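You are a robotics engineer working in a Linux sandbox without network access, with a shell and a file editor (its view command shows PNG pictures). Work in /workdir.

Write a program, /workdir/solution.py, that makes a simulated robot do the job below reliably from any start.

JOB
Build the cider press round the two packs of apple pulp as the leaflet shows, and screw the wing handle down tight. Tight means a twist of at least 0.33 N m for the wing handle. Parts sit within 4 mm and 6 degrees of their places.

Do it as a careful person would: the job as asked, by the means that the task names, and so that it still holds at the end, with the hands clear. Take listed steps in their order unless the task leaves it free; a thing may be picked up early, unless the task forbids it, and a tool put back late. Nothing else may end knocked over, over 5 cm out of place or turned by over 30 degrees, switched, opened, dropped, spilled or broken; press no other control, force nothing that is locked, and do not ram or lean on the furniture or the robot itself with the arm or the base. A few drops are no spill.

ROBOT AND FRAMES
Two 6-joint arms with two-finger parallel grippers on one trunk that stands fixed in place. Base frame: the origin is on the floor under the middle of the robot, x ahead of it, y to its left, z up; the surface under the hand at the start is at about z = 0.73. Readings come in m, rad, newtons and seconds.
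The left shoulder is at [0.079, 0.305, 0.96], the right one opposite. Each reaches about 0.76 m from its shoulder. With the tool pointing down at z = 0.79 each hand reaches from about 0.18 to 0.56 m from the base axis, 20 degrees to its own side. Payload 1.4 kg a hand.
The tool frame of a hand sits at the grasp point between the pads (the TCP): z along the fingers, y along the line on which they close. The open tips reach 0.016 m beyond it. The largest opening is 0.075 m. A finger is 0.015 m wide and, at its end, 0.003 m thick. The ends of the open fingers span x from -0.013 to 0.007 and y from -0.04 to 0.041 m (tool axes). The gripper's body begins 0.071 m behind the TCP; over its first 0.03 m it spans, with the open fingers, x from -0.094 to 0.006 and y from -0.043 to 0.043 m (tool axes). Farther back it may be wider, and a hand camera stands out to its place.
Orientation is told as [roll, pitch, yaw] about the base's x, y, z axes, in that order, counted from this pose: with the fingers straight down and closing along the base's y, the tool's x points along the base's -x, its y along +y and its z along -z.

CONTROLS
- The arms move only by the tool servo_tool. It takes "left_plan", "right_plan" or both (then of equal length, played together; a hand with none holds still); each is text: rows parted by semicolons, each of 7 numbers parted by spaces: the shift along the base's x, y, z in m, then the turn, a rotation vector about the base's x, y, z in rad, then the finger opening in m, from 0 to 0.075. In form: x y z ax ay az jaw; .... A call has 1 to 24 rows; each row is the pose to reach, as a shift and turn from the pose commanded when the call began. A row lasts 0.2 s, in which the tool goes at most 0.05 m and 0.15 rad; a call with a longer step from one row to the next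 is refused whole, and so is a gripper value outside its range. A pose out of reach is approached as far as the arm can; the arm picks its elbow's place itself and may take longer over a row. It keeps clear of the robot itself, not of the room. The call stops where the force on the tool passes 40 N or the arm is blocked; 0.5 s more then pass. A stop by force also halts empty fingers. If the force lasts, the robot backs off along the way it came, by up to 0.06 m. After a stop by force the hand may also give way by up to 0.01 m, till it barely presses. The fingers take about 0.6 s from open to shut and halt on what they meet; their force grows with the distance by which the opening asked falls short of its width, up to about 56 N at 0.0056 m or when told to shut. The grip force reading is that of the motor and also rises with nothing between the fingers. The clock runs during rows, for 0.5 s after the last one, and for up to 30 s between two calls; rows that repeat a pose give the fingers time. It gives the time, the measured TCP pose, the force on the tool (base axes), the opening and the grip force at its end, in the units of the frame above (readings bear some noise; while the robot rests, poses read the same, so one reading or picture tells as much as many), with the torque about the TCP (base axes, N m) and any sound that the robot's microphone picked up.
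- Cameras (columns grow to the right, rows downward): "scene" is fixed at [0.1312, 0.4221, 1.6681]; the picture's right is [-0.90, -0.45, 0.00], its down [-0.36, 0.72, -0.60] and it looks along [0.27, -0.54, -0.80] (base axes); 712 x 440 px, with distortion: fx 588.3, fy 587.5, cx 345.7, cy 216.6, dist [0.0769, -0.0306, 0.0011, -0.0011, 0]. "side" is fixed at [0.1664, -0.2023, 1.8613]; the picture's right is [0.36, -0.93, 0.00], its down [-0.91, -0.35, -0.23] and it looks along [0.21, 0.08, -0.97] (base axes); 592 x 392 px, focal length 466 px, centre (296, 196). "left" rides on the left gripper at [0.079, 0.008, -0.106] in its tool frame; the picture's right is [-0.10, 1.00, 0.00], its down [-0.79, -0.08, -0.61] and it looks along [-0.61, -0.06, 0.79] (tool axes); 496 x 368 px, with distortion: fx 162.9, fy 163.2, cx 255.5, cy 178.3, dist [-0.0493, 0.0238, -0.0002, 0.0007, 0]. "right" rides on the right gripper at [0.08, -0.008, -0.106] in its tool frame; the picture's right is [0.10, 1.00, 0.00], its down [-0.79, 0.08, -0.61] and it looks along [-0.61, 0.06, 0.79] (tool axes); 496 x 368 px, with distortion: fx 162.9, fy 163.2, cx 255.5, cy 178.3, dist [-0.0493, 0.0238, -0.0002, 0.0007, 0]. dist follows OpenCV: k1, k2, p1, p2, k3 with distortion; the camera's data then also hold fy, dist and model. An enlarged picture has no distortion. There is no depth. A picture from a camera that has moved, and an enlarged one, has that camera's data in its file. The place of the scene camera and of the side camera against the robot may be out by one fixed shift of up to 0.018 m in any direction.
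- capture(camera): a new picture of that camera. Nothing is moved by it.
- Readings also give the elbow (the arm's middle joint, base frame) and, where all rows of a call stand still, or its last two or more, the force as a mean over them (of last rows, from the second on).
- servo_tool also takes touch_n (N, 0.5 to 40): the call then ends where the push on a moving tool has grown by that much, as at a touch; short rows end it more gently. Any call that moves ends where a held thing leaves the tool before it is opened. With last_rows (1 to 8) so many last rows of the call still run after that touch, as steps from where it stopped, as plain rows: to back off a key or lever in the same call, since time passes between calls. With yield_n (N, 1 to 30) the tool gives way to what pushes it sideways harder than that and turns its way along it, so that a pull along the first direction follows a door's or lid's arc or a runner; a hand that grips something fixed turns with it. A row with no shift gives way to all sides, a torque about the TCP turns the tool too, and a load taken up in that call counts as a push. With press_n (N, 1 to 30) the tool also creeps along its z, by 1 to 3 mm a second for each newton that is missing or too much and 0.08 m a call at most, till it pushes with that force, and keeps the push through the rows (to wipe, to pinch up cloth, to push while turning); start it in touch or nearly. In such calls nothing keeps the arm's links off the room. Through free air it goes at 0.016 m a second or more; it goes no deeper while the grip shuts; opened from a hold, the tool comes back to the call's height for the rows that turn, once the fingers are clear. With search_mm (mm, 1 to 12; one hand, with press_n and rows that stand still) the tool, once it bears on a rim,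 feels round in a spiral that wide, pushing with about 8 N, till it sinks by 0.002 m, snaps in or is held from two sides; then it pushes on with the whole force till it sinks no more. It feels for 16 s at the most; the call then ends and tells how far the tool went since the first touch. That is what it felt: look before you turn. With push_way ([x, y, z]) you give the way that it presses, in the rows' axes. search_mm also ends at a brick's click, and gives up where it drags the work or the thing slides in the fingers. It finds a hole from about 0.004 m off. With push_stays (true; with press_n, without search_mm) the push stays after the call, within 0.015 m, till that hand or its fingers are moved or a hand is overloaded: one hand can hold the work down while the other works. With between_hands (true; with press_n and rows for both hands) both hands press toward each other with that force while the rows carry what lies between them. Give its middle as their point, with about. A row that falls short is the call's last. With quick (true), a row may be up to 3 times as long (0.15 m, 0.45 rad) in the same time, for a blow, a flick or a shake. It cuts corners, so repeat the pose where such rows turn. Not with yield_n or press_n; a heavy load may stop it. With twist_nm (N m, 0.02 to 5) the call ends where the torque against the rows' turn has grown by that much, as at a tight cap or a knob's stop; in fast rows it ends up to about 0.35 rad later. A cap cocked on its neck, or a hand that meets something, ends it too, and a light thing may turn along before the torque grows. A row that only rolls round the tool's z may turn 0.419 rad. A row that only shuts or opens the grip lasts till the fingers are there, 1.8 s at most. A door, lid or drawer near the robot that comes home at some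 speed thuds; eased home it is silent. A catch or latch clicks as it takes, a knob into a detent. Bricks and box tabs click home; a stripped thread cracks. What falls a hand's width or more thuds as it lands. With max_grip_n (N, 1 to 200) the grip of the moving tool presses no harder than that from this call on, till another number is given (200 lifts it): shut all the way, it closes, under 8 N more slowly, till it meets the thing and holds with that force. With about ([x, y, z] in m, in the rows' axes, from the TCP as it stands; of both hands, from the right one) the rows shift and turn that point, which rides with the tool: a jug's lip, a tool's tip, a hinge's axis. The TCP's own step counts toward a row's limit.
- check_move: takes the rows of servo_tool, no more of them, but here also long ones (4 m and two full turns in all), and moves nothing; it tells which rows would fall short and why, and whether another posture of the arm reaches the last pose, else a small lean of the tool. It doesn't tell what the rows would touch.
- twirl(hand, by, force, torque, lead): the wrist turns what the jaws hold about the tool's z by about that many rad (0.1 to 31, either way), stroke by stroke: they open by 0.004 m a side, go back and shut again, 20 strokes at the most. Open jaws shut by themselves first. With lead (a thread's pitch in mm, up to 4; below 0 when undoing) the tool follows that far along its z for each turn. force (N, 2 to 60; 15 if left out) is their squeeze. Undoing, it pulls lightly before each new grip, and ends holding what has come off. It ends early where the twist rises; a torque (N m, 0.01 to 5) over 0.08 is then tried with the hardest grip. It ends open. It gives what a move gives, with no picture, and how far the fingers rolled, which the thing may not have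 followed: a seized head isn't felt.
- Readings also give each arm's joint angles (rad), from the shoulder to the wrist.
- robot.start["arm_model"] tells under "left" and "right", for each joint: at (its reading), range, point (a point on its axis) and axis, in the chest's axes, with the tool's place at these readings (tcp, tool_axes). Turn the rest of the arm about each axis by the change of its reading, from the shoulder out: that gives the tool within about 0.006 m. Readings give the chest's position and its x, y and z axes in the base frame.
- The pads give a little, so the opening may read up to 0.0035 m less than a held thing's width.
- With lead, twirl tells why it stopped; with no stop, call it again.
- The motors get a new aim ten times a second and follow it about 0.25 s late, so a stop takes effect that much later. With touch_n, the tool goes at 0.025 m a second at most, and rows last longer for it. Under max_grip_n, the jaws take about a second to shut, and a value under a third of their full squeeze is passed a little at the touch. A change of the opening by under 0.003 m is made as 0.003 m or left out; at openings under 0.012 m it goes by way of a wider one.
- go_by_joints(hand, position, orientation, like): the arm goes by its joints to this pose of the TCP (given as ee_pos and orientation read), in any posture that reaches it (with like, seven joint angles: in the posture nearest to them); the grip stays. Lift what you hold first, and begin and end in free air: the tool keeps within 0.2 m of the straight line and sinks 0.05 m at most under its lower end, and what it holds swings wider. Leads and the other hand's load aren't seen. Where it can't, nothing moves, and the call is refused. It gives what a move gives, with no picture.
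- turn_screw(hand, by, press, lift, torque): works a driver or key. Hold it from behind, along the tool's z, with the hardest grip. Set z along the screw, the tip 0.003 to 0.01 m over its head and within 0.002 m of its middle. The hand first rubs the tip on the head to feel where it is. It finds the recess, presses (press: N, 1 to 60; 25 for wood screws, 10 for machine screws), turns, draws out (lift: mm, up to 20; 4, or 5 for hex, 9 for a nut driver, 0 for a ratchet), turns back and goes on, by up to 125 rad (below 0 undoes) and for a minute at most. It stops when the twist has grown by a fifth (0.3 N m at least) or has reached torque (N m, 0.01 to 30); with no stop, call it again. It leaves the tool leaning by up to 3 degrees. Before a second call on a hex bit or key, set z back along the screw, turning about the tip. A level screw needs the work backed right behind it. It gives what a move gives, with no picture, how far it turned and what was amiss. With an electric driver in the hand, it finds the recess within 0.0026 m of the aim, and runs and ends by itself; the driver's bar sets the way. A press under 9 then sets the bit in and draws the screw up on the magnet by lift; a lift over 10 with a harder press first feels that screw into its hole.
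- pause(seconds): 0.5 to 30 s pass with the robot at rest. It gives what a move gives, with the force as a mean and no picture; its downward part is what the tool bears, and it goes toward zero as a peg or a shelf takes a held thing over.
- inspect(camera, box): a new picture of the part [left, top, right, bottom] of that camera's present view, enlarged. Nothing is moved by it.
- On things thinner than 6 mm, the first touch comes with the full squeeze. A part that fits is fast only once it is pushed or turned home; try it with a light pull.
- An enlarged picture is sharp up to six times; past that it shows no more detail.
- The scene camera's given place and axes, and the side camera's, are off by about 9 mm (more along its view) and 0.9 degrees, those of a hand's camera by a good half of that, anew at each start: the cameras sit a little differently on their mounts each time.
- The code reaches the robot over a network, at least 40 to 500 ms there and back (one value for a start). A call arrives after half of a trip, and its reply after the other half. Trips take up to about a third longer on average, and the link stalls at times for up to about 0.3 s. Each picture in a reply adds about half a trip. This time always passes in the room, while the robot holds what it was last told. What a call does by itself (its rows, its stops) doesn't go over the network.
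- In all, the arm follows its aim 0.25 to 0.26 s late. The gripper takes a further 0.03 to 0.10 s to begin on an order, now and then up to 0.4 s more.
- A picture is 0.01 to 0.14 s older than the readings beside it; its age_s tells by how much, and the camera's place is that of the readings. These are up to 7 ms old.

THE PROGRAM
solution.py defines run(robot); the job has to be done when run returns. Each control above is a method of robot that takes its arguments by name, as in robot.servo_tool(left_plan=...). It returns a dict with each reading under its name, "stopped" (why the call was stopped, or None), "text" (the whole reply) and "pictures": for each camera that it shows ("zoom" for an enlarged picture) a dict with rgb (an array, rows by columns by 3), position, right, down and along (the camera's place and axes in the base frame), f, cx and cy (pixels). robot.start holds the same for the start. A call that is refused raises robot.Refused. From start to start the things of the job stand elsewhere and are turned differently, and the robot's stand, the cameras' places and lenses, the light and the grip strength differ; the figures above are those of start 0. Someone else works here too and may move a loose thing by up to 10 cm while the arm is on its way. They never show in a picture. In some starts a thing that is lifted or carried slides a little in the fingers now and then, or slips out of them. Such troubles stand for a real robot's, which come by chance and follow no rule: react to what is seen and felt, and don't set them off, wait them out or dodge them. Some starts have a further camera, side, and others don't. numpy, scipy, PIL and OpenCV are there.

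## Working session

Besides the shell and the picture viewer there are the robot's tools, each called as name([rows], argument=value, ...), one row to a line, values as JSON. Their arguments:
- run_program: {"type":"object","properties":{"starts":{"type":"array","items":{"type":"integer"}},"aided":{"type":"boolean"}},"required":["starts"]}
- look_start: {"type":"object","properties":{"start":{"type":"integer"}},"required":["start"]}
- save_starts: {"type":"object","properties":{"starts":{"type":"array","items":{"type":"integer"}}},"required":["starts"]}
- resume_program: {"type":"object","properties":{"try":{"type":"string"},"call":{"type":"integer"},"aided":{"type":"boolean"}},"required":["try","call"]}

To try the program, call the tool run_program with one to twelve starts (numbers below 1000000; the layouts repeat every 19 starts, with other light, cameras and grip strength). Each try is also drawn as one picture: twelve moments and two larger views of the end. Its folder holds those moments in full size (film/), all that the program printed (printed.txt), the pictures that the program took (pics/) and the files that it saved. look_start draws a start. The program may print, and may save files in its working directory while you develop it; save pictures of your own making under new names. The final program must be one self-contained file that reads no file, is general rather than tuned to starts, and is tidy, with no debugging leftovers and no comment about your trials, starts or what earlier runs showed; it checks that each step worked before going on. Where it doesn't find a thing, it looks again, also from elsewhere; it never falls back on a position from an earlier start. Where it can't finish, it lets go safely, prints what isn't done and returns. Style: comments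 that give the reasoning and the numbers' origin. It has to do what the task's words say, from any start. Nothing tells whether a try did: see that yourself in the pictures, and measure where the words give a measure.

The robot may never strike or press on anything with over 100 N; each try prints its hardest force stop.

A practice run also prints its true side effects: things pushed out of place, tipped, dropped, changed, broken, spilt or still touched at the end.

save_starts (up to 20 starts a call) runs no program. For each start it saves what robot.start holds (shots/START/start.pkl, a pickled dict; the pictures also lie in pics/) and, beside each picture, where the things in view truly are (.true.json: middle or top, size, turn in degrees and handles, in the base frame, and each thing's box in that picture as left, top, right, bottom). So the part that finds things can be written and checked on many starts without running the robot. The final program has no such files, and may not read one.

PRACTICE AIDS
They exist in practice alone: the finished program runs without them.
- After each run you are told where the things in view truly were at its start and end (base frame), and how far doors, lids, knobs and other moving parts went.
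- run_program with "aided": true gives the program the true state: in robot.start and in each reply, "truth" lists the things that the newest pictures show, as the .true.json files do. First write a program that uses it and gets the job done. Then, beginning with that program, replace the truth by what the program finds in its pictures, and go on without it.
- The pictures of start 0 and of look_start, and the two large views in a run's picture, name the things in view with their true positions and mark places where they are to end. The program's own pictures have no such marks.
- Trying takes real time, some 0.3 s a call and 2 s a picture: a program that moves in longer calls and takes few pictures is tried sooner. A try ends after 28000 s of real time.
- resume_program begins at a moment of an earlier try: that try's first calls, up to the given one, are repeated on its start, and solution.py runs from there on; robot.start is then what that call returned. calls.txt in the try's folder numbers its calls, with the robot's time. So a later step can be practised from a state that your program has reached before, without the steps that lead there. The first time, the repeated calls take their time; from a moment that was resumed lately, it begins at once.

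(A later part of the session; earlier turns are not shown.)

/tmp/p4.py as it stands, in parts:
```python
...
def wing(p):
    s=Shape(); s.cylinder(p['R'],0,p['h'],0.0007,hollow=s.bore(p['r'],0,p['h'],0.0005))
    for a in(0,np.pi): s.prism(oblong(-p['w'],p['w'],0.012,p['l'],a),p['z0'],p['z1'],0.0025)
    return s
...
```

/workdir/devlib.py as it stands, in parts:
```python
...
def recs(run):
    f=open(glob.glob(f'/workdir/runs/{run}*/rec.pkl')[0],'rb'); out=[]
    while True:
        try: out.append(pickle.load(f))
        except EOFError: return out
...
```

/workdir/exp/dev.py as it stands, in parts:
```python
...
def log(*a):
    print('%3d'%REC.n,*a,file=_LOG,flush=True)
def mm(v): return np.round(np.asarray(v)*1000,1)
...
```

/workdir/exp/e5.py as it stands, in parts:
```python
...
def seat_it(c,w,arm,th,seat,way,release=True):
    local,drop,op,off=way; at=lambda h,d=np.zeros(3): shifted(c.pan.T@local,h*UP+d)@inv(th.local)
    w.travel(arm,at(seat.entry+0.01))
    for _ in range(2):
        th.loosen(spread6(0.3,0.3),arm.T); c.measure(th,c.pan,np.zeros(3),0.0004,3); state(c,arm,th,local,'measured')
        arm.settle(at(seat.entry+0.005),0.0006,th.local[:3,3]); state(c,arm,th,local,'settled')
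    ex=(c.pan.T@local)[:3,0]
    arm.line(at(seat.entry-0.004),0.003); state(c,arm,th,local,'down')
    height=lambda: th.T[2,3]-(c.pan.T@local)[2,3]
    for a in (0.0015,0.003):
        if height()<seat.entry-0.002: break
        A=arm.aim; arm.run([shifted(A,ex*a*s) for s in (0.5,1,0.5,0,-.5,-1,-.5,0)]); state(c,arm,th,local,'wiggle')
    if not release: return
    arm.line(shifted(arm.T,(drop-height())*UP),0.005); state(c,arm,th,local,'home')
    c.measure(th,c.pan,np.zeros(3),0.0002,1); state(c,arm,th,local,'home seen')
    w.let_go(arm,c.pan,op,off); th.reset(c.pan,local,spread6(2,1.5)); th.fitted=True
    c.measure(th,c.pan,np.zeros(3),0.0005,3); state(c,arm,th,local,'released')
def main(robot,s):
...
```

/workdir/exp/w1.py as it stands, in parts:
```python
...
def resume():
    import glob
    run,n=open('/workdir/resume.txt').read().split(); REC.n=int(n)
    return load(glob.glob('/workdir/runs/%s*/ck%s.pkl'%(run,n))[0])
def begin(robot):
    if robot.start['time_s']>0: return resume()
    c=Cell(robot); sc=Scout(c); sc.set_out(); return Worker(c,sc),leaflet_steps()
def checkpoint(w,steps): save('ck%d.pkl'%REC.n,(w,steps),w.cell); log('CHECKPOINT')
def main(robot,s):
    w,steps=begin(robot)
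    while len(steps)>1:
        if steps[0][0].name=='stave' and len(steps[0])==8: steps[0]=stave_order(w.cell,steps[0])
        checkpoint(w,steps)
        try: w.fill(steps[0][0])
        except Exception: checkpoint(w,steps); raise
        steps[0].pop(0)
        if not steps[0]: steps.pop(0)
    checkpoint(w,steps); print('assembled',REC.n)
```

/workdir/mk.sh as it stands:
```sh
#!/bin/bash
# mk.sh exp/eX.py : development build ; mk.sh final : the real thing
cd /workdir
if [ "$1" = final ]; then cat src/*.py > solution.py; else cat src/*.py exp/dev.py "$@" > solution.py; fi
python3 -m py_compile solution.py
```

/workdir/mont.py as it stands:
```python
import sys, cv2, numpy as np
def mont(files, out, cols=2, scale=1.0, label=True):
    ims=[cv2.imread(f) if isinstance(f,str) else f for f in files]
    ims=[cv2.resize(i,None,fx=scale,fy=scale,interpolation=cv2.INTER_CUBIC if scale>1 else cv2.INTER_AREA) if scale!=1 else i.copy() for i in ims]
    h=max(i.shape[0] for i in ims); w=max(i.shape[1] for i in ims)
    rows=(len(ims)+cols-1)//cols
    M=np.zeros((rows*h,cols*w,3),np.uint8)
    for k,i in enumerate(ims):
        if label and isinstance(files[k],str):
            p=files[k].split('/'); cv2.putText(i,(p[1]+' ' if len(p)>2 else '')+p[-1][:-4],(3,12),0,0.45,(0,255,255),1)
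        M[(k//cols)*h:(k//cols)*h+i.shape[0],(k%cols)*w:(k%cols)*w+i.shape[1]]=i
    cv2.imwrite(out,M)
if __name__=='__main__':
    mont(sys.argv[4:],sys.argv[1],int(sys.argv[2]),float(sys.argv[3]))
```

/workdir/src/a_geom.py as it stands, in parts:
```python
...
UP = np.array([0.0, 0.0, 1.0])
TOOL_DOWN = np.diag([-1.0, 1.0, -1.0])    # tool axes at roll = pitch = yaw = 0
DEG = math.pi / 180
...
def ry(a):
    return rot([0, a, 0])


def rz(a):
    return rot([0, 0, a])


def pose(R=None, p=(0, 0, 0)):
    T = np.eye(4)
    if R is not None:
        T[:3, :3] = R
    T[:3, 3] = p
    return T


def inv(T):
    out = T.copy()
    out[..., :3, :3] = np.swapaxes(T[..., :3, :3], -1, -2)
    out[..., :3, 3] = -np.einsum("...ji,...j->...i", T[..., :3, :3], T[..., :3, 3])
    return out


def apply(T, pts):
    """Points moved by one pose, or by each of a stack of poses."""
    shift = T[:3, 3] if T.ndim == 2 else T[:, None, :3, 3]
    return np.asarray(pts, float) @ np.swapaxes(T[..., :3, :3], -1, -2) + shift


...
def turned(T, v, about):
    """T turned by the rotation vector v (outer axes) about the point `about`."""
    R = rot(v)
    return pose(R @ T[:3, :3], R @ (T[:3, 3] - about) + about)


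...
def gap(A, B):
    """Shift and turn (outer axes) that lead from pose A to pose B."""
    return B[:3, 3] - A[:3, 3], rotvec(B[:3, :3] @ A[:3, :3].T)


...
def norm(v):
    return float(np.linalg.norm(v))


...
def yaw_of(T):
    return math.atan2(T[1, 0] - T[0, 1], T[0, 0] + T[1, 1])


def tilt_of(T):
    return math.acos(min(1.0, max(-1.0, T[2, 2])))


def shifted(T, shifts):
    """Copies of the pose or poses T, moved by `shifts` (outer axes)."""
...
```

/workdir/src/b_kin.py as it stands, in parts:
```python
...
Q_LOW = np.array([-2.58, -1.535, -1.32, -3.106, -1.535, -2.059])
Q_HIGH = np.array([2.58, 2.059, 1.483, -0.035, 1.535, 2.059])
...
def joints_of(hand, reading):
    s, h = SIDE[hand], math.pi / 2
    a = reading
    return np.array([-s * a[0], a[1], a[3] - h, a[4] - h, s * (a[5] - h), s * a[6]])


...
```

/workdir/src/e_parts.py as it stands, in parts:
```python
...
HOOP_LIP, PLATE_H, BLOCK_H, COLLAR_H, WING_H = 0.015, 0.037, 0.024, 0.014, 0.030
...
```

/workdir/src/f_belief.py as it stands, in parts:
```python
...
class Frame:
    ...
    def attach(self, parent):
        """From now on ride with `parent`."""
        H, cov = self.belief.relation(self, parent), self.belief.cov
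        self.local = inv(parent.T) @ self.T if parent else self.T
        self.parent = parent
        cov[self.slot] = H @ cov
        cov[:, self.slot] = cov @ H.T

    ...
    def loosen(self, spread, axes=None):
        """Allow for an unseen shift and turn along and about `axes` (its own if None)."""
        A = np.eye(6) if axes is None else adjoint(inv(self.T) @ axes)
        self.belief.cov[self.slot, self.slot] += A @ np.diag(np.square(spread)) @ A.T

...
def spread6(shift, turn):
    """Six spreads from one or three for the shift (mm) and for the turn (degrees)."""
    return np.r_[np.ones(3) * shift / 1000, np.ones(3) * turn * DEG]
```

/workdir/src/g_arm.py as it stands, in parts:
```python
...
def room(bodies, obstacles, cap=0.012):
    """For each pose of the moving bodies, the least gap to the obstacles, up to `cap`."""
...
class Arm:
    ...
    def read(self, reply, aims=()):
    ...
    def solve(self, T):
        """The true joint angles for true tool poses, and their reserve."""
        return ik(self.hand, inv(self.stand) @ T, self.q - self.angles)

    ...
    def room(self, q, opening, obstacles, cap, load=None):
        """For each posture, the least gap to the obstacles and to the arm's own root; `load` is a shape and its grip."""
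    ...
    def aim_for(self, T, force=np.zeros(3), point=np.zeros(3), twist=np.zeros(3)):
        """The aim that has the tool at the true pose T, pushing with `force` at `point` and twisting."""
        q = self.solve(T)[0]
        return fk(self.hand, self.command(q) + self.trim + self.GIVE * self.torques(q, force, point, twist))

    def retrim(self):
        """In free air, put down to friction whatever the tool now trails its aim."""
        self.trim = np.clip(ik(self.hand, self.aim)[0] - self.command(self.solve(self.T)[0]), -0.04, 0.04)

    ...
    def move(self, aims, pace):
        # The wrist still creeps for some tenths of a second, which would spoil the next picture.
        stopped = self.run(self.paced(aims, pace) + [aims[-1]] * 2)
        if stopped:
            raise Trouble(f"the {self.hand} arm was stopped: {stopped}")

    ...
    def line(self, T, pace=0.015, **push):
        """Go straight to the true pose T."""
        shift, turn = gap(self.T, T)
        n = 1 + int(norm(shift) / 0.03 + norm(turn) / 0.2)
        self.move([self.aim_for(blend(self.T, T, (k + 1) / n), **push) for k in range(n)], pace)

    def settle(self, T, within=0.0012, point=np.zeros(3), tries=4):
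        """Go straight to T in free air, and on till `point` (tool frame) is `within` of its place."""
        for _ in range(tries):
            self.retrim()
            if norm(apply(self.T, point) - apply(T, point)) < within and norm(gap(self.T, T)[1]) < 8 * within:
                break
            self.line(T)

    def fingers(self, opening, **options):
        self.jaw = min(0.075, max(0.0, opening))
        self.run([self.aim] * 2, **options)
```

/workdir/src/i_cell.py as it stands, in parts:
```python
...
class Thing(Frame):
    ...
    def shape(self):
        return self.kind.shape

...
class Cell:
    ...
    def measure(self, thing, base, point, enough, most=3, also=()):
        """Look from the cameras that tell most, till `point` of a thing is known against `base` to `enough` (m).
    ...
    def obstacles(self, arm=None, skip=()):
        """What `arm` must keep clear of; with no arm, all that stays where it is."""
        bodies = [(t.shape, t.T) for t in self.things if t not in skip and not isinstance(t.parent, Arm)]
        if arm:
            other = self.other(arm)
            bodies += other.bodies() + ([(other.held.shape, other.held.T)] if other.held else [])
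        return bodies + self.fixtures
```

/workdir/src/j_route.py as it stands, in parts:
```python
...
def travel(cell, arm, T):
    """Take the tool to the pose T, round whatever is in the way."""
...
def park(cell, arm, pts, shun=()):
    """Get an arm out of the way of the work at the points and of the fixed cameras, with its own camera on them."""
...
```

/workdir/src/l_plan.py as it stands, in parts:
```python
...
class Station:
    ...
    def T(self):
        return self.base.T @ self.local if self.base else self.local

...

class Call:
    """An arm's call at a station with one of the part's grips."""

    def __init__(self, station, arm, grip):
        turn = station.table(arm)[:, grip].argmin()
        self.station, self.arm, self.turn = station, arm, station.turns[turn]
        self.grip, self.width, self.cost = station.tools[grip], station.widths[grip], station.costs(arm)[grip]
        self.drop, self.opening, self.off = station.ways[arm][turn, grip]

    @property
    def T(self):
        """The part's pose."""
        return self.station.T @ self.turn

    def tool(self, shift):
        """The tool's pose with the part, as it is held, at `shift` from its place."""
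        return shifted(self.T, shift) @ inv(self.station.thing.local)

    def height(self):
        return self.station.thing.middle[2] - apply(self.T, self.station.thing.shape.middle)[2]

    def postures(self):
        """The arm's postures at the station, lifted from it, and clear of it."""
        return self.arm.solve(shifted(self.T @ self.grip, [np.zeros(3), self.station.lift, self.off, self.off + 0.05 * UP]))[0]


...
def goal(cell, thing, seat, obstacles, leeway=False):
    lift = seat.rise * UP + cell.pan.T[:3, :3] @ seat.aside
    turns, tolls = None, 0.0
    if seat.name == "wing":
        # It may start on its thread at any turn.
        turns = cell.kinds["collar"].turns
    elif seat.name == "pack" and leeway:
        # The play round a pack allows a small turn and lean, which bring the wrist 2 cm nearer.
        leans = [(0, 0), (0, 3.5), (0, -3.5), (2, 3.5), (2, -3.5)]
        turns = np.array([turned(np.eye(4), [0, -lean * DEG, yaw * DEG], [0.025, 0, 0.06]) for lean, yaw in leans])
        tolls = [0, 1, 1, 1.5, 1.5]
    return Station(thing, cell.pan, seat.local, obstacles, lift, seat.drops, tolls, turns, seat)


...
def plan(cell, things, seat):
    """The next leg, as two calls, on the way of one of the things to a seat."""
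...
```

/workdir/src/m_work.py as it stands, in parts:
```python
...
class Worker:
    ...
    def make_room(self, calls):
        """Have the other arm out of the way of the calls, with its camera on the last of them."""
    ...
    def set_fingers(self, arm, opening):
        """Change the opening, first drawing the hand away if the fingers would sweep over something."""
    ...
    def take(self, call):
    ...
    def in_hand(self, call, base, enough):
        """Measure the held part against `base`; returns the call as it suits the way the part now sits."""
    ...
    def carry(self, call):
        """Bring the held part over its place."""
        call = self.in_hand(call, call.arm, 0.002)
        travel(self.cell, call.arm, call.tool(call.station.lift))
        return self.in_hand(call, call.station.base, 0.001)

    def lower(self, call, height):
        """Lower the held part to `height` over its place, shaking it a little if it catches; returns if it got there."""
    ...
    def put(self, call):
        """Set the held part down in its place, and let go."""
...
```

```bash
cd /workdir; ls -l --time-style=full-iso runs/020_start1*/scene.pkl runs/019*/scene.pkl | awk '{print $7,$9}' | sort; python3 - <<'EOF'
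import re
rows=[l.split() for l in open('/workdir/runs/023_start1/calls.txt')]
import collections
t=[float(r[1]) for r in rows]; k=[r[3] for r in rows]
d=collections.defaultdict(list)
for i in range(1,len(t)): d[k[i]].append(t[i]-t[i-1])
for a,b in d.items(): print(a,len(b),sum(b))
EOF
nproc; ps aux --sort=-%cpu | head -5 | cut -c1-150
```

```text
08:06:46.884792794 runs/019_start6/scene.pkl
08:06:48.000792834 runs/019_start2/scene.pkl
08:07:01.740793337 runs/019_start1/scene.pkl
08:07:02.116793350 runs/019_start4/scene.pkl
08:07:04.672793444 runs/019_start0/scene.pkl
08:07:11.488793693 runs/019_start9/scene.pkl
08:07:47.728795017 runs/019_start7/scene.pkl
08:08:08.100795762 runs/019_start5/scene.pkl
08:08:47.736797211 runs/019_start8/scene.pkl
08:14:37.540809996 runs/020_start10/scene.pkl
08:14:44.912810265 runs/020_start17/scene.pkl
08:15:22.984811657 runs/020_start18/scene.pkl
08:15:31.336811962 runs/020_start14/scene.pkl
08:15:35.096812099 runs/020_start13/scene.pkl
08:15:47.124812539 runs/020_start16/scene.pkl
08:15:48.140812576 runs/020_start12/scene.pkl
inspect 183 70.10000000000035
servo_tool 367 904.6999999999997
capture 6 2.099999999999998
2
USER       PID %CPU %MEM    VSZ   RSS TTY      STAT START   TIME COMMAND
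root      6123  0.2  0.0      0     0 ?        I    07:56   0:19 [kdamond.0]
root         1  0.2  0.3  65980 13824 ?        S<Ll  2026   1:31 /process_api --firecracker-init --addr 0.0.0.0:2024 --max-ws-buffer-size 32768 --bloc
root      6336  0.0  0.0      0     0 ?        I    08:01   0:00 [kworker/1:2-mm_percpu_wq]
```

```bash
cd /workdir; python3 - <<'EOF'
p='/workdir/src/l_plan.py'; s=open(p).read()
s=s.replace('''class Call:
''','''class Thread(Station):
    """The spindle's tip. The wing handle may start on it at any turn, best where the arm can follow it a long way round."""

    def table(self, arm):
        if arm not in self.tables:
            table = super().table(arm)
            stroke = np.cumprod([np.roll(np.isfinite(table), k, 0) for k in range(1, 11)], 0).sum(0)
            table += 0.3 * (10 - stroke)
        return self.tables[arm]


class Call:
''')
s=s.replace('''    turns, tolls = None, 0.0
    if seat.name == "wing":
        # It may start on its thread at any turn.
        turns = cell.kinds["collar"].turns
    elif seat.name''','''    turns, tolls = None, 0.0
    if seat.name == "wing":
        return Thread(thing, cell.pan, seat.local, obstacles, lift, seat.drops, tolls, cell.kinds["collar"].turns, seat)
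    if seat.name''')
open(p,'w').write(s)
p='/workdir/exp/w1.py'; s=open(p).read()
i=s.index('def main(')
open('/workdir/exp/wbase.py','w').write(s[:i]); open(p,'w').write(s[i:])
EOF
cat > exp/w2.py <<'EOF'
def wing_state(w,wing,tag):
    c=w.cell; L=inv(c.pan.T)@wing.T; log('WING',tag,mm(L[:3,3]),'yaw %.0f tilt %.1f'%(yaw_of(L)/DEG,tilt_of(L)/DEG))
def stroke(w,arm,most,press):
    c=w.cell; axis=c.pan.T[:3,3]; wing=arm.held; T0=arm.T; hub=apply(inv(arm.T),wing.middle)
    Ts=np.array([shifted(turned(T0,-a*UP,axis),-0.003*a/(2*math.pi)*UP) for a in np.arange(0,most,5*DEG)])
    q,r=arm.solve(Ts); ok=(r>0.04)&(arm.room(q,arm.opening,c.obstacles(arm),0.004)>0.002); Ts=Ts[:max(1,int(np.cumprod(ok).sum()))]
    log('WING stroke',5*len(Ts)-5)
    for part in np.array_split(Ts,max(1,len(Ts)//6)):
        arm.move([arm.aim_for(T,-press*UP,hub) for T in part],0.015)
        wing_state(w,wing,'turned F %s tq %s'%(arm.force,arm.torque))
TIP=np.array([0,0,0.008])
def crank_tools(c,wing):
    best=None; a=np.arange(12)*math.pi/6; pts=wing.T[:3,3]+np.c_[0.034*np.cos(a),0.034*np.sin(a),0*a+WING_H-0.006]
    for arm in c.arms.values():
        d=wing.T[:3,3]-arm.foot[:3,3]; az=math.atan2(d[1],d[0])
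        for tilt in np.arange(0,56,5)*DEG:
            R=rz(az)@ry(-tilt)@TOOL_DOWN
            q,r=arm.solve(shifted(pose(R,-R@TIP),np.vstack([pts,pts+0.025*UP]))); cost=tilt+2*max(0,0.3-r.min())+10*(r.min()<0.08)
            if best is None or cost<best[0]: best=cost,arm,R,tilt
    log('WING crank',best[1].hand,best[3]/DEG,best[0]); return best[1:3]
def look_wing(w,wing,tag):
    c=w.cell; c.measure(wing,c.pan,np.zeros(3),0.0004,3); wing_state(w,wing,tag)
def main(robot,s):
    w,steps=begin(robot); c=w.cell; seat=steps[-1][0]; wing=[t for t in c.things if t.name=='wing'][0]
    while True:
        a,b=plan(c,[wing],seat); w.make_room([a,b]); w.take(a); b=w.carry(b)
        if b.station.seat: break
        w.put(b)
    arm=b.arm
    arm.settle(b.tool(0.010*UP),0.0012,wing.local[:3,3]); b=w.in_hand(b,c.pan,0.0005); arm.settle(b.tool(0.008*UP),0.0007,wing.local[:3,3])
    checkpoint(w,[b])
    w.lower(b,0.0); wing_state(w,wing,'lowered')
    arm.move([arm.aim_for(arm.T,-5*UP,wing.local[:3,3])],0.004); wing_state(w,wing,'pressed F %s'%arm.force)
    look_wing(w,wing,'seen')
    stroke(w,arm,150*DEG,5); wing.loosen(spread6(0.5,1)); look_wing(w,wing,'seen')
    arm.load=0.0,np.zeros(3); arm.move([arm.aim_for(arm.T)],0.004); wing.attach(None); arm.held=None
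    arm.fingers(b.opening); arm.retrim(); arm.line(shifted(arm.T,-0.05*arm.T[:3,2]),0.01); wing.loosen(spread6(2,4)); look_wing(w,wing,'released')
    checkpoint(w,[])
    arm,R=crank_tools(c,wing)
    if arm is not b.arm: park(c,b.arm,apply(wing.T,wing.shape.corners))
    w.set_fingers(arm,0.0)
    def tool(a,z): return pose(R,[*c.pan.T[:2,3],z]+0.034*rz(a)[:,0]-R@TIP)
    for turn in range(3):
        a0=yaw_of(wing.T)+math.pi/2+50*DEG; z=wing.T[2,3]+WING_H-0.006
        if turn==0:
            travel(c,arm,tool(a0,z+0.028)); arm.settle(tool(a0,z),0.002); arm.trim=np.zeros(6); a=a0
        for half in range(2):
            k=np.arange(1,13); arm.move([arm.aim_for(tool(a-j*15*DEG,z-0.003*(half/2+j/24))) for j in k],0.012); a-=math.pi
            e=apply(arm.T,TIP)-apply(tool(a,z-0.0015*(half+1)),TIP); log('WING tip err',mm(e@rz(a)),'F',arm.force@rz(a))
        wing.local=pose(rz(a-22*DEG-math.pi/2),[*c.pan.T[:2,3],wing.T[2,3]-0.003]); wing.loosen(spread6([0.5,0.5,2],[1,1,8])); look_wing(w,wing,'cranked')
    checkpoint(w,[])
    # is the pan fixed? push on the hub toward the spindle's axis
    T0=arm.T; P0=c.pan.T.copy(); n=-rz(a)[:,0]; arm.line(shifted(T0,0.010*n),0.005)
    for F in (6,12,18):
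        arm.move([arm.aim_for(arm.T,F*n,TIP)],0.005); log('WING push',F,'moved',mm(gap(T0,arm.T)[0]@rz(a)),'F',arm.force@rz(a),'aim',mm(gap(arm.reading,arm.aim)[0]))
        if norm(gap(T0,arm.T)[0])>0.022: break
    arm.line(T0,0.005); arm.line(shifted(T0,0.03*UP)); print('ok')
EOF
sed -i 's#cat src/\*.py exp/dev.py "\$@"#cat src/*.py exp/dev.py exp/wbase.py "$@"#' mk.sh; ./mk.sh exp/w2.py
```

```text
(no output)
```

run_program(starts=[1,9])

```text
start 1: the program ran to its end; ended at 198 s after 100 calls; force stops 0; side effects: none; picture: runs/024_start1/film.png
truly, at the start (base frame, m): press pan middle [0.422, -0.007, 0.838], turned -80.0 degrees; oak stave middle [0.565, 0.328, 0.796], turned -91.0 degrees; oak stave middle [0.564, 0.238, 0.796], turned -91.0 degrees; oak stave middle [0.51, 0.328, 0.796], turned -91.0 degrees; oak stave middle [0.509, 0.238, 0.796], turned -91.0 degrees; oak stave middle [0.455, 0.329, 0.796], turned -91.0 degrees; oak stave middle [0.454, 0.239, 0.796], turned -91.0 degrees; oak stave middle [0.4, 0.329, 0.796], turned -91.0 degrees; oak stave middle [0.399, 0.239, 0.796], turned -91.0 degrees; pack of apple pulp middle [0.327, 0.394, 0.786], turned 158.0 degrees; half round plate middle [0.398, -0.256, 0.757], turned -87.0 degrees; pack of apple pulp middle [0.324, 0.204, 0.786], turned 127.0 degrees; half round plate middle [0.405, -0.368, 0.757], turned -87.0 degrees; basket hoop middle [0.513, -0.275, 0.759], turned -87.0 degrees; bridge block middle [0.537, -0.387, 0.751], turned -87.0 degrees; thrust collar middle [0.297, -0.377, 0.745], turned -26.0 degrees
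truly, at the end (base frame, m): press pan middle [0.422, -0.007, 0.838], turned -80.0 degrees; oak stave middle [0.565, 0.328, 0.796], turned -91.0 degrees; oak stave middle [0.564, 0.238, 0.796], turned -91.0 degrees; oak stave middle [0.51, 0.328, 0.796], turned -91.0 degrees; oak stave middle [0.509, 0.238, 0.796], turned -91.0 degrees; oak stave middle [0.455, 0.329, 0.796], turned -91.0 degrees; oak stave middle [0.454, 0.239, 0.796], turned -91.0 degrees; oak stave middle [0.4, 0.329, 0.796], turned -91.0 degrees; oak stave middle [0.399, 0.239, 0.796], turned -91.0 degrees; pack of apple pulp middle [0.327, 0.394, 0.786], turned 158.0 degrees; half round plate middle [0.398, -0.256, 0.757], turned -87.0 degrees; pack of apple pulp middle [0.324, 0.204, 0.786], turned 127.0 degrees; half round plate middle [0.405, -0.368, 0.757], turned -87.0 degrees; basket hoop middle [0.513, -0.275, 0.759], turned -87.0 degrees; bridge block middle [0.537, -0.387, 0.751], turned -87.0 degrees; thrust collar middle [0.297, -0.377, 0.745], turned -26.0 degrees
rm.retrim(); arm.line(shifted(arm.T,-0.05*arm.T[:3,2]),0.01); wing.loosen(spread6(2,4)); look_wing(w,wing,'released')
                                          ~~~~~~~~^^^^^^^^^^^^^^^^^^^^^^^^^^^^^^^^^^^^^^^
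  File "solution.py", line 1012, in line
    self.move([self.aim_for(blend(self.T, T, (k + 1) / n), **push) for k in range(n)], pace)
    ~~~~~~~~~^^^^^^^^^^^^^^^^^^^^^^^^^^^^^^^^^^^^^^^^^^^^^^^^^^^^^^^^^^^^^^^^^^^^^^^^^^^^^^^
  File "solution.py", line 1001, in move
    raise Trouble(f"the {self.hand} arm was stopped: {stopped}")
<run_path>.Trouble: the left arm was stopped: out of reach

start 9: the program ran to its end; ended at 172 s after 91 calls; force stops 0; side effects: press handle is still touched; picture: runs/024_start9/film.png
truly, at the start (base frame, m): press pan middle [0.506, 0.109, 0.838], turned -93.0 degrees; oak stave middle [0.614, 0.438, 0.796], turned -87.0 degrees; oak stave middle [0.618, 0.348, 0.796], turned -87.0 degrees; oak stave middle [0.559, 0.435, 0.796], turned -87.0 degrees; oak stave middle [0.563, 0.345, 0.796], turned -87.0 degrees; oak stave middle [0.504, 0.433, 0.796], turned -87.0 degrees; oak stave middle [0.508, 0.343, 0.796], turned -87.0 degrees; oak stave middle [0.449, 0.43, 0.796], turned -87.0 degrees; oak stave middle [0.453, 0.34, 0.796], turned -87.0 degrees; pack of apple pulp middle [0.351, 0.485, 0.786], turned -126.0 degrees; half round plate middle [0.451, -0.128, 0.757], turned -89.0 degrees; pack of apple pulp middle [0.393, 0.326, 0.786], turned -87.0 degrees; half round plate middle [0.413, -0.287, 0.757], turned -97.0 degrees; basket hoop middle [0.565, -0.152, 0.759], turned -89.0 degrees; bridge block middle [0.584, -0.265, 0.751], turned -89.0 degrees; thrust collar middle [0.339, -0.273, 0.743], turned -9.0 degrees
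truly, at the end (base frame, m): press pan middle [0.506, 0.11, 0.838], turned -93.0 degrees; oak stave middle [0.614, 0.438, 0.796], turned -87.0 degrees; oak stave middle [0.618, 0.348, 0.796], turned -87.0 degrees; oak stave middle [0.559, 0.435, 0.796], turned -87.0 degrees; oak stave middle [0.563, 0.345, 0.796], turned -87.0 degrees; oak stave middle [0.504, 0.433, 0.796], turned -87.0 degrees; oak stave middle [0.508, 0.343, 0.796], turned -87.0 degrees; oak stave middle [0.449, 0.43, 0.796], turned -87.0 degrees; oak stave middle [0.453, 0.34, 0.796], turned -87.0 degrees; pack of apple pulp middle [0.351, 0.485, 0.786], turned -126.0 degrees; half round plate middle [0.451, -0.128, 0.757], turned -89.0 degrees; pack of apple pulp middle [0.393, 0.326, 0.786], turned -87.0 degrees; half round plate middle [0.413, -0.287, 0.757], turned -97.0 degrees; basket hoop middle [0.565, -0.152, 0.759], turned -89.0 degrees; bridge block middle [0.584, -0.265, 0.751], turned -89.0 degrees; thrust collar middle [0.339, -0.273, 0.743], turned -9.0 degrees
REC,s)
         ~~~~^^^^^^^
  File "solution.py", line 2401, in main
    stroke(w,arm,150*DEG,5); wing.loosen(spread6(0.5,1)); look_wing(w,wing,'seen')
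    ~~~~~~^^^^^^^^^^^^^^^^^
  File "solution.py", line 2375, in stroke
    arm.move([arm.aim_for(T,-press*UP,hub) for T in part],0.015)
    ~~~~~~~~^^^^^^^^^^^^^^^^^^^^^^^^^^^^^^^^^^^^^^^^^^^^^^^^^^^^
  File "solution.py", line 1001, in move
    raise Trouble(f"the {self.hand} arm was stopped: {stopped}")
<run_path>.Trouble: the left arm was stopped: stopped in row 11 (left hand): the arm was blocked; the commanded pose is now the measured one
```

```bash
cd /workdir; for s in 1 9; do sed -n '/PLAN/,$p' runs/024_start$s/log.txt | grep -v "pan q\|File\|\^\^" | cut -c1-260 | head -44; echo; done
```

```text
 56 PLAN wing 0 left w30 z16: [ 0.3  -0.25] e44 o22 d0 c0.0 > [ 0.43 -0.01] e45 o22 d0 c0.3 SEAT 1s
 61   see 61 left wing q0.53 n28 s0 [0.3 0.1 0.5] [-0.06  0.32 -0.04] 
 65   see 65 left wing q0.55 n22 s0 [-0.   0.6  0.1] [0.03 0.31 0.19] 
 66   see 66 side wing q0.54 n14 s0 [-0.  -0.7  0. ] [-0.11  0.12  0.1 ] 
 70 taken gap 29.6 width 30.0 F [-0.2  0.2 -2.7] aim-read [  4.2 -14.1  24.3] grip 51.0
 71   see 71 left wing q0.61 n20 s1 [-0.1  0.4  0.2] [ 0.25  0.06 -0.78] 
 71 in hand [0.4 0.  0.2] [ 0.56 -0.1   0.44] 
 71    off [-159.9  230.8 -199.5] [   1.67   -3.12 -110.54] F [-0.2  0.2 -2.7] aim-read [  4.2 -14.1  24.3] gap 29.6 t 151.6
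 73   see 73 right wing q0.61 n13 s2 [ 0.1 -0.6 -2. ] [ 0.17 -0.31  0.32] 
 74   see 74 scene wing q0.61 n30 s3 [-0.2  0.9  1.3] [ 0.22 -0.03 -0.01] 
 74 in hand [ 0.7 -0.   0.2] [0.17 0.33 0.46] 
 74    off [ 0.8  4.2 14.5] [ 1.21 -1.15  0.04] F [ 0.2  1.  -3.3] aim-read [ 4.5 -0.2  7.5] gap 29.6 t 157.6
 79   see 79 right wing q0.64 n13 s1 [ 0.3 -0.5 -0.8] [-0.   -0.14  0.17] 
 80   see 80 scene wing q0.62 n31 s2 [-0.2  0.6  0.9] [ 0.2  -0.02 -0.04] 
 80 in hand [ 0.4 -0.   0.1] [-0.04  0.57  0.49] 
 80    off [ 0.4 -0.9 13. ] [0.03 0.15 0.29] F [ 0.7  0.2 -1.1] aim-read [ 2.7 -3.1  9.3] gap 29.6 t 164.1
 84 CHECKPOINT
 84 lower from off [0.2 0.6 5.7] [ 0.04 -0.32 -0.3 ] F [ 0.1 -0.2 -3.3] aim-read [ 4.3 -1.4 14.4] gap 29.6 t 170.6
 87 lower to 0 True off [ 0.4  0.1 -0.7] [-0.14 -0.05 -0.09] F [-0.4  0.5 -0.9] aim-read [ 4.  -1.8 11.7] gap 29.6 t 175.6
 87 WING lowered [ -0.2   0.4 210.8] yaw 105 tilt 0.1
 88 WING pressed F [1.  0.4 2.1] [ -0.9   0.1 209.1] yaw 105 tilt 0.3
 89   see 89 right wing q0.61 n13 s1 [-0.2 -0.2  0.7] [-0.2   0.02  0.01] 
 90   see 90 scene wing q0.54 n31 s1 [ 0.  -0.2 -0.3] [0.22 0.06 0.15] 
 90 WING seen [ -0.4   0.2 209.6] yaw 105 tilt 0.3
 90 WING stroke 140
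 91 WING turned F [ 1.2 -0.5  3.6] tq [-0.33 -0.14  0.1 ] [ -1.2  -0.3 208.7] yaw 70 tilt 0.4
 92 WING turned F [-0.3  0.4  1.3] tq [-0.16  0.14  0.08] [ -0.8   0.2 208.4] yaw 36 tilt 0.4
 93 WING turned F [-0.8 -0.7  1.9] tq [-0.03  0.43  0.08] [ -0.2   1.  208.6] yaw 1 tilt 0.4
 94 WING turned F [-1.7 -0.1  1.8] tq [-0.01  0.21  0.04] [  0.9   1.4 208.4] yaw -35 tilt 1.0
 95   see 95 right wing q0.57 n26 s0 [ 0.1 -0.5 -0.3] [ 0.05 -0.01  0.39] 
 96   see 96 left wing q0.56 n20 s1 [-0.1  0.   0.1] [-0.31  0.14 -0.06] 
 97   see 97 side wing q0.54 n26 s0 [-0.1 -0.2 -0. ] [ 0.02 -0.01  0.05] 
 97 WING seen [  0.3   0.2 208.7] yaw -34 tilt 0.6
100    >> servo_tool None ['left hand out of reach, approached as far as the arm can: row 3 (row 3: joint 4 at its end (1 is at the shoulder); short by 0.009 m and 0.0 rad)']
100 Traceback (most recent call last):
    try: main(REC,s)
    arm.fingers(b.opening); arm.retrim(); arm.line(shifted(arm.T,-0.05*arm.T[:3,2]),0.01); wing.loosen(spread6(2,4)); look_wing(w,wing,'released')
    self.move([self.aim_for(blend(self.T, T, (k + 1) / n), **push) for k in range(n)], pace)
    raise Trouble(f"the {self.hand} arm was stopped: {stopped}")
<run_path>.Trouble: the left arm was stopped: out of reach


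 54 PLAN wing 0 left w30 z22: [ 0.38 -0.14] e45 o22 d0 c0.0 > [0.52 0.11] e45 o22 d0 c0.3 SEAT 1s
 58   see 58 left wing q0.53 n27 s1 [ 0.2  0.6 -0.3] [-0.09  0.7   0.61] 
 63   see 63 left wing q0.56 n22 s2 [-0.7  0.4  0.9] [-0.04  0.56 -0.78] 
 69 taken gap 29.6 width 30.0 F [ 0.7 -1.  -3.2] aim-read [ 7.  -9.8 19.6] grip 50.9
 70   see 70 left wing q0.61 n20 s1 [-0.4  0.4  0.7] [0.02 0.38 0.51] 
 70 in hand [-0.1 -0.2 -1.6] [-0.06 -0.06 -0.5 ] 
 70    off [ -87.7  272.5 -192.4] [   0.55   -2.86 -131.09] F [ 0.7 -1.  -3.2] aim-read [ 7.  -9.8 19.6] gap 29.6 t 139.3
 72   see 72 scene wing q0.57 n21 s1 [0.4 0.1 0.3] [-0.64 -0.4  -0.03] 
 73   see 73 right wing q0.53 n16 s2 [-0.9  0.2 -0.1] [-0.06 -0.14  0.18] 
 73 in hand [-0.1 -0.2 -2.2] [-0.49 -0.69 -0.33] 
 73    off [ 0.   2.8 14.8] [ 0.01 -1.02  0.06] F [ 0.7 -1.7 -0.8] aim-read [3.  1.8 8.5] gap 29.6 t 145.3
 76   see 76 scene wing q0.58 n21 s0 [ 0.2  0.1 -0.4] [ 0.13 -0.31 -0.05] 
 77   see 77 right wing q0.53 n16 s0 [-0.2  0.2  0. ] [-0.05 -0.07  0.04] 
 77 in hand [ 0.2 -0.3 -2. ] [-0.73 -0.59 -0.1 ] 
 77    off [-0.  -0.2  9.8] [ 0.09 -0.33 -0.04] F [ 1.4 -1.4 -2.1] aim-read [ 3.9  1.8 14.6] gap 29.6 t 148.5
 81 CHECKPOINT
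 81 lower from off [ 1.2 -1.4  7.6] [-0.42 -0.02  0.21] F [ 0.5  0.3 -2.2] aim-read [ 4.5  0.2 12. ] gap 29.6 t 154.2
 83 lower to 0 True off [ 1.1 -1.3  1. ] [-0.34 -0.03  0.12] F [ 0.7 -0.7 -1.6] aim-read [ 4.2 -0.  12.7] gap 29.6 t 156.8
 83 WING lowered [  0.2   1.7 212.5] yaw 135 tilt 0.3
 84 WING pressed F [ 2.5 -2.1  2.7] [ -0.2   1.2 208.8] yaw 135 tilt 0.2
 85   see 85 scene wing q0.57 n21 s1 [0.5 0.1 0.6] [-0.03 -0.25  0.01] 
 86   see 86 left wing q0.57 n19 s1 [0.1 0.  0.5] [0.18 0.1  0.07] 
 87   see 87 right wing q0.45 n16 s1 [-0.2  0.1 -0.1] [-0.01 -0.18  0.11] 
 87 WING seen [  0.1   0.2 210.2] yaw 135 tilt 0.2
 87 WING stroke 140
 88 WING turned F [ 0.6 -0.3  3.9] tq [0.07 0.14 0.06] [ -0.8   0.6 208.6] yaw 101 tilt 0.7
 89 WING turned F [-1.6  0.7  2.8] tq [ 0.   -0.09  0.09] [ -0.8   1.4 208.3] yaw 66 tilt 0.5
 90 WING turned F [-1.5 -0.2  0.5] tq [-0.16  0.09  0.06] [ -0.6   1.4 208. ] yaw 32 tilt 0.7
 91    >> servo_tool stopped in row 11 (left hand): the arm was blocked; the commanded pose is now the measured one ['stops so far: 1', 'stopped in row 11 (left hand): the arm was blocked; the commanded pose is now the measured one']
 91 Traceback (most recent call last):
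    try: main(REC,s)
    stroke(w,arm,150*DEG,5); wing.loosen(spread6(0.5,1)); look_wing(w,wing,'seen')
    arm.move([arm.aim_for(T,-press*UP,hub) for T in part],0.015)
    raise Trouble(f"the {self.hand} arm was stopped: {stopped}")
<run_path>.Trouble: the left arm was stopped: stopped in row 11 (left hand): the arm was blocked; the commanded pose is now the measured one
```

```bash
cd /workdir; cat > /tmp/s1.py <<'EOF'
exec(open('/workdir/devlib.py').read())
R=recs(sys.argv[1]); h=sys.argv[2]
for n in map(int,sys.argv[3:]):
    name,k,r=R[n]
    if name!='servo_tool': continue
    print(n,r['time_s'],'q',joints_of(h,r[h+'_joint angles']),'pos',r[h+'_ee_pos'],'F',r[h+'_wrist_force'],'tq',r[h+'_wrist_torque'])
    if n==int(sys.argv[-1]): print(k); print(r['text'][-900:])
print(Q_LOW,Q_HIGH)
EOF
python3 /tmp/s1.py 024_start9 left 88 89 90 91; python3 mont.py /tmp/m.png 2 0.6 $(ls runs/024_start9/film/* | tail -4)
```

```text
88 163.2 q [-0.504   0.356   0.0212 -1.1208  0.4172  0.485 ] pos [0.5142, 0.1043, 0.9744] F [0.6, -0.3, 3.9] tq [0.07, 0.14, 0.06]
89 166.1 q [-0.374   0.291   0.1272 -1.2598 -0.0938 -0.065 ] pos [0.5149, 0.1077, 0.9752] F [-1.6, 0.7, 2.8] tq [0.0, -0.09, 0.09]
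90 169.0 q [-0.264   0.429  -0.0998 -0.9718 -0.5528 -0.644 ] pos [0.5165, 0.1094, 0.9731] F [-1.5, -0.2, 0.5] tq [-0.16, 0.09, 0.06]
91 172.4 q [-0.222   0.88   -0.8958 -0.1138 -0.7748 -1.44  ] pos [0.52, 0.1093, 0.9703] F [1.1, 0.2, 1.3] tq [-0.07, -0.45, 0.11]
{'left_plan': '0.00055 0.00007 -0.00001 0.00147 -0.00117 -0.03909 0.00000; 0.00168 0.00020 -0.00005 0.00453 -0.00357 -0.11726 0.00000; 0.00284 0.00030 -0.00014 0.00787 -0.00606 -0.19541 0.00000; 0.00404 0.00037 -0.00027 0.01141 -0.00861 -0.27355 0.00000; 0.00526 0.00040 -0.00045 0.01506 -0.01120 -0.35169 0.00000; 0.00649 0.00037 -0.00067 0.01870 -0.01380 -0.42983 0.00000; 0.00774 0.00028 -0.00092 0.02221 -0.01642 -0.50797 0.00000; 0.00902 0.00012 -0.00118 0.02553 -0.01911 -0.58612 0.00000; 0.00968 0.00003 -0.00130 0.02715 -0.02047 -0.62519 0.00000; 0.00968 0.00003 -0.00130 0.02715 -0.02047 -0.62519 0.00000; 0.00968 0.00003 -0.00130 0.02715 -0.02047 -0.62519 0.00000'}
36]
left_wrist_force: [1.1, 0.2, 1.3]
left_mean force: [-19.73, 2.6, -2.98]
left_wrist_torque: [-0.07, -0.45, 0.11]
left_finger_gap: 0.0296
left_grasp_force: 51.0
left_joint angles: [0.222, 0.88, 0.0, 0.675, 1.457, 0.796, -1.44]
left_elbow: [0.278, 0.2509, 1.1281]
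right_ee_pos: [0.4116, -0.1698, 1.069]
right_orientation: [0.12, 0.794, -1.531]
right_wrist_force: [-0.2, -1.6, 0.3]
right_mean force: [0.28, 0.22, 0.07]
right_wrist_torque: [-0.03, -0.03, -0.02]
right_finger_gap: 0.075
right_grasp_force: 0.1
right_joint angles: [-0.056, 0.232, 0.0, 1.539, 1.297, 0.771, 1.557]
right_elbow: [0.14, -0.3051, 1.217]
left joints allow a turn about the tool's z of: [0.524, -0.175]
chest position: [-0.0002, 0.0001, 0.9599]
chest axes: [[1.0, 0.0, 0.0001], [0.0, 1.0, 0.0], [-0.0001, 0.0, 1.0]]
stops so far: 1
stopped in row 11 (left hand): the arm was blocked; the commanded pose is now the measured one
[-2.58  -1.535 -1.32  -3.106 -1.535 -2.059] [ 2.58   2.059  1.483 -0.035  1.535  2.059]
```

View /tmp/m.png

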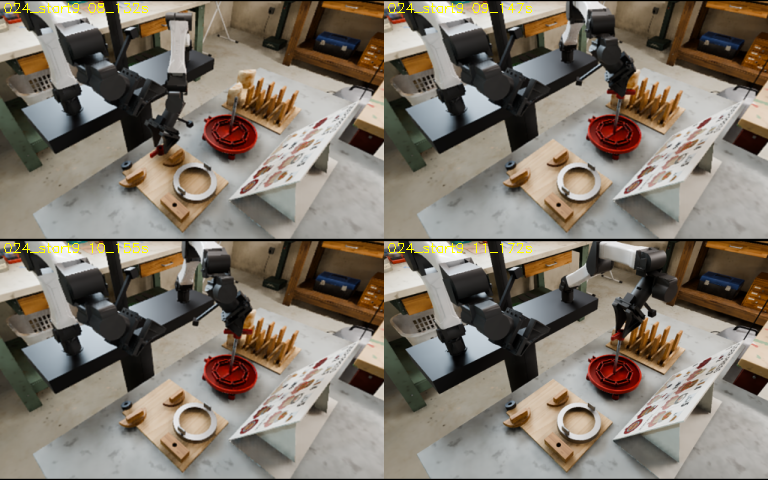

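```bash
cd /workdir; python3 - <<'EOF'
p='/workdir/exp/w2.py'; s=open(p).read()
s=s.replace("ok=(r>0.04)&","ok=(r>0.25)&")
s=s.replace('''    w,steps=begin(robot); c=w.cell; seat=steps[-1][0]; wing=[t for t in c.things if t.name=='wing'][0]
    while True:
        a,b=plan(c,[wing],seat); w.make_room([a,b]); w.take(a); b=w.carry(b)
        if b.station.seat: break
        w.put(b)
    arm=b.arm
    arm.settle(b.tool(0.010*UP),0.0012,wing.local[:3,3]); b=w.in_hand(b,c.pan,0.0005); arm.settle(b.tool(0.008*UP),0.0007,wing.local[:3,3])
    checkpoint(w,[b])
''','''    w,(b,)=begin(robot); c=w.cell; wing=[t for t in c.things if t.name=='wing'][0]; arm=b.arm
''')
s=s.replace("stroke(w,arm,150*DEG,5)","stroke(w,arm,65*DEG,5)")
s=s.replace("arm.line(shifted(arm.T,-0.05*arm.T[:3,2]),0.01)","arm.line(shifted(arm.T,0.04*UP),0.01)")
open(p,'w').write(s)
p='/workdir/exp/wbase.py'; s=open(p).read()
s=s.replace("glob.glob('/workdir/runs/%s*/ck%s.pkl'%(run,n))[0]","glob.glob('/workdir/runs/%s*/ck%s.pkl'%(run,n))[0]")
open(p,'w').write(s)
EOF
echo "024_start9 81" > resume.txt; ./mk.sh exp/w2.py
```

```text
(no output)
```

resume_program(try="024_start9", call=81)

```text
start 9: the program ran to its end; ended at 213 s after 40 calls; force stops 0; side effects: none; picture: runs/025_start9/film.png
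truly, at the start (base frame, m): press pan middle [0.506, 0.109, 0.838], turned -93.0 degrees; oak stave middle [0.614, 0.438, 0.796], turned -87.0 degrees; oak stave middle [0.618, 0.348, 0.796], turned -87.0 degrees; oak stave middle [0.559, 0.435, 0.796], turned -87.0 degrees; oak stave middle [0.563, 0.345, 0.796], turned -87.0 degrees; oak stave middle [0.504, 0.433, 0.796], turned -87.0 degrees; oak stave middle [0.508, 0.343, 0.796], turned -87.0 degrees; oak stave middle [0.449, 0.43, 0.796], turned -87.0 degrees; oak stave middle [0.453, 0.34, 0.796], turned -87.0 degrees; pack of apple pulp middle [0.351, 0.485, 0.786], turned -126.0 degrees; half round plate middle [0.451, -0.128, 0.757], turned -89.0 degrees; pack of apple pulp middle [0.393, 0.326, 0.786], turned -87.0 degrees; half round plate middle [0.413, -0.287, 0.757], turned -97.0 degrees; basket hoop middle [0.565, -0.152, 0.759], turned -89.0 degrees; bridge block middle [0.584, -0.265, 0.751], turned -89.0 degrees; thrust collar middle [0.339, -0.273, 0.743], turned -9.0 degrees
truly, at the end (base frame, m): press pan middle [0.506, 0.11, 0.838], turned -93.0 degrees; oak stave middle [0.614, 0.438, 0.796], turned -87.0 degrees; oak stave middle [0.618, 0.348, 0.796], turned -87.0 degrees; oak stave middle [0.559, 0.435, 0.796], turned -87.0 degrees; oak stave middle [0.563, 0.345, 0.796], turned -87.0 degrees; oak stave middle [0.504, 0.433, 0.796], turned -87.0 degrees; oak stave middle [0.508, 0.343, 0.796], turned -87.0 degrees; oak stave middle [0.449, 0.43, 0.796], turned -87.0 degrees; oak stave middle [0.453, 0.34, 0.796], turned -87.0 degrees; pack of apple pulp middle [0.351, 0.485, 0.786], turned -126.0 degrees; half round plate middle [0.451, -0.128, 0.757], turned -89.0 degrees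; pack of apple pulp middle [0.393, 0.326, 0.786], turned -87.0 degrees; half round plate middle [0.413, -0.287, 0.757], turned -97.0 degrees; basket hoop middle [0.565, -0.152, 0.759], turned -89.0 degrees; bridge block middle [0.584, -0.265, 0.751], turned -89.0 degrees; thrust collar middle [0.339, -0.273, 0.743], turned -9.0 degrees
ok
```

```bash
cd /workdir; grep -v "File\|\^\^" runs/025_start9/log.txt | cut -c1-200 | head -70
```

```text
 81 lower from off [ 1.2 -1.4  7.6] [-0.42 -0.02  0.21] F [ 0.5  0.3 -2.2] aim-read [ 4.5  0.2 12. ] gap 29.6 t 154.2
 83 lower to 0 True off [ 1.2 -1.2  0.6] [-0.33 -0.07  0.11] F [-0.3 -1.5 -2.1] aim-read [ 4.5  0.1 13.1] gap 29.6 t 157.1
 83 WING lowered [ -0.    1.7 212.1] yaw 135 tilt 0.3
 84 WING pressed F [ 0.1 -0.1  1.5] [  0.1   1.3 208.6] yaw 135 tilt 0.4
 85   see 85 scene pan q0.70 n30 s1 [-0.   0.1  0.2] [ 0.03  0.02 -0.02] 
 85   see 85 scene wing q0.54 n21 s2 [0.6 0.3 0.8] [-0.12 -0.23  0.06] 
 86   see 86 left pan q0.70 n10 s7 [-2.6  1.8 -1.5] [0.22 0.44 0.02] 
 86   see 86 left wing q0.57 n19 s1 [-0.   0.1  0.5] [0.18 0.08 0.16] 
 87   see 87 right pan q0.66 n21 s1 [-0.  -0.3  0.1] [0.03 0.   0.03] 
 87   see 87 right wing q0.40 n15 s0 [-0.1  0.  -0.1] [ 0.04 -0.14  0.03] 
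 87 WING seen [  0.2   0.2 210.3] yaw 135 tilt 0.3
 87 WING stroke 60
 88 WING turned F [ 0.6 -1.7  3.4] tq [0.06 0.1  0.04] [ -0.5   0.5 209.1] yaw 106 tilt 1.0
 89 WING turned F [-0.6 -0.2  2.5] tq [-0.07 -0.12  0.07] [ -0.9   1.  208.4] yaw 76 tilt 0.7
 90   see 90 right pan q0.69 n21 s0 [-0.1 -0.1 -0. ] [ 0.01  0.05 -0.02] 
 90   see 90 right wing q0.57 n18 s1 [-0.2 -1.1  0.6] [-0.75 -0.29 -0.35] 
 91   see 91 scene pan q0.81 n18 s1 [-0.1  0.2  0.2] [ 0.02  0.01 -0.03] 
 91   see 91 scene wing q0.54 n22 s2 [0.3 0.1 0.4] [0.26 0.14 0.37] 
 92   see 92 left pan q0.68 n9 s4 [-1.4  1.2 -0.6] [0.14 0.27 0.02] 
 92   see 92 left wing q0.50 n19 s1 [-0.3 -0.2  0.3] [0.17 0.04 0.18] 
 92 WING seen [  0.    0.3 209.5] yaw 76 tilt 1.0
 96   see 96 left pan q0.84 n16 s3 [ 1.5 -0.5  0.9] [-0.07 -0.16 -0.  ] 
 96   see 96 left wing q0.56 n28 s1 [-0.5  0.5 -1.1] [0.98 0.58 1.14] 
 97   see 97 right pan q0.70 n18 s0 [-0.  -0.1 -0. ] [ 0.01  0.04 -0.  ] 
 97   see 97 right wing q0.47 n31 s3 [-0.2  0.5 -0.7] [ 0.31 -0.15 -0.24] 
 98   see 98 scene pan q0.79 n17 s0 [-0.1  0.1  0.1] [ 0.02 -0.01 -0.02] 
 98   see 98 scene wing q0.63 n31 s1 [0.1 0.2 0.3] [ 0.02 -0.23  0.1 ] 
 98 WING released [ -0.1  -0.1 209.8] yaw 77 tilt 0.2
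 98 CHECKPOINT
 98 WING crank left 29.999999999999996 0.5235987755982988
103 WING tip err [-10.4   8.9  -0.2] F [-2.6069  2.7449  0.2   ]
104 WING tip err [-16.9  14.6  10.7] F [-2.2316  4.1833  1.9   ]
105   see 105 right pan q0.68 n31 s1 [ 0.  -0.4  0. ] [ 0.04  0.02 -0.  ] 
105   see 105 right wing q0.30 n20 s3 [-0.  -0.2  0.5] [ 0.08 -0.16 12.89] BAD
106   see 106 scene pan q0.74 n25 s0 [-0.   0.1  0.1] [ 0.01  0.01 -0.03] 
106   see 106 scene wing q0.45 n28 s0 [ 0.1 -0.1  0.8] [0.43 0.24 1.12] 
107   see 107 left pan q0.79 n26 s4 [-1.9 -1.5 -0.4] [-0.16  0.11 -0.06] 
107   see 107 left wing q0.46 n31 s1 [-0.4 -0.4  0.3] [-0.2  -0.05 -0.36] 
107 WING cranked [  0.1  -0.1 207.8] yaw 106 tilt 0.3
108 WING tip err [-35.5  15.1  13.3] F [-6.9264  6.173   6.1   ]
109 WING tip err [-3.7 -0.5 13.2] F [-1.0101 -1.1269  2.    ]
110   see 110 right pan q0.68 n32 s1 [ 0.  -0.3  0. ] [ 0.04  0.03 -0.  ] 
110   see 110 right wing q0.37 n26 s2 [ 0.  -0.3  1.6] [ 0.5  -0.25 -6.19] BAD
111   see 111 scene pan q0.73 n27 s0 [0.  0.1 0.1] [ 0.02  0.01 -0.03] 
111   see 111 scene wing q0.40 n31 s1 [0.1 0.  1.9] [0.46 0.42 0.31] BAD
112   see 112 left pan q0.81 n22 s0 [0.3 0.5 0.3] [ 0.01 -0.07  0.05] 
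112   see 112 left wing q0.46 n31 s1 [-0.2 -0.4  1.9] [-0.49 -0.09 -2.74] 
112 WING cranked [  0.1   0.  206.7] yaw 103 tilt 0.6
113 WING tip err [-7.2  6.9 -0.3] F [-1.6605  3.068  -0.6   ]
114 WING tip err [-16.6  14.5  11.6] F [-3.8463  3.5897  1.7   ]
115   see 115 right pan q0.69 n36 s1 [ 0.  -0.3 -0. ] [0.04 0.03 0.  ] 
115   see 115 right wing q0.29 n20 s3 [ 0.  -0.1  0.4] [ 0.   -0.14 13.01] BAD
116   see 116 scene pan q0.71 n32 s0 [-0.   0.   0.1] [ 0.01  0.02 -0.03] 
116   see 116 scene wing q0.46 n28 s1 [ 0.1 -0.1  0.9] [0.58 0.04 1.59] 
117   see 117 left pan q0.79 n30 s9 [-2.2 -2.7 -0.4] [-0.13  0.08 -0.17] 
117   see 117 left wing q0.45 n31 s0 [-0.5 -0.1  0.2] [-0.03  0.16  0.11] 
117 WING cranked [  0.1  -0.2 204.8] yaw 107 tilt 0.5
117 CHECKPOINT
119 WING push 6 moved [-41.8  -3.6   9.5] F [-1.5437  0.9311 -0.1   ] aim [1.3 1.5 2.5]
```

```bash
cd /workdir; python3 - <<'EOF'
import cv2,glob,numpy as np
fs=sorted(glob.glob('runs/023_start1/film/*'))[:12]
ims=[]
for f in fs:
    im=cv2.imread(f); h,w=im.shape[:2]; c=im[int(.40*h):int(.85*h),int(.08*w):int(.36*w)].copy(); cv2.putText(c,f.split('/')[-1][:-4],(2,14),0,0.5,(0,255,255),1); ims.append(c)
print(ims[0].shape,len(ims))
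cv2.imwrite('/tmp/m.png',np.vstack([np.hstack(ims[:6]),np.hstack(ims[6:12])]))
EOF
```

```text
(180, 179, 3) 12
```

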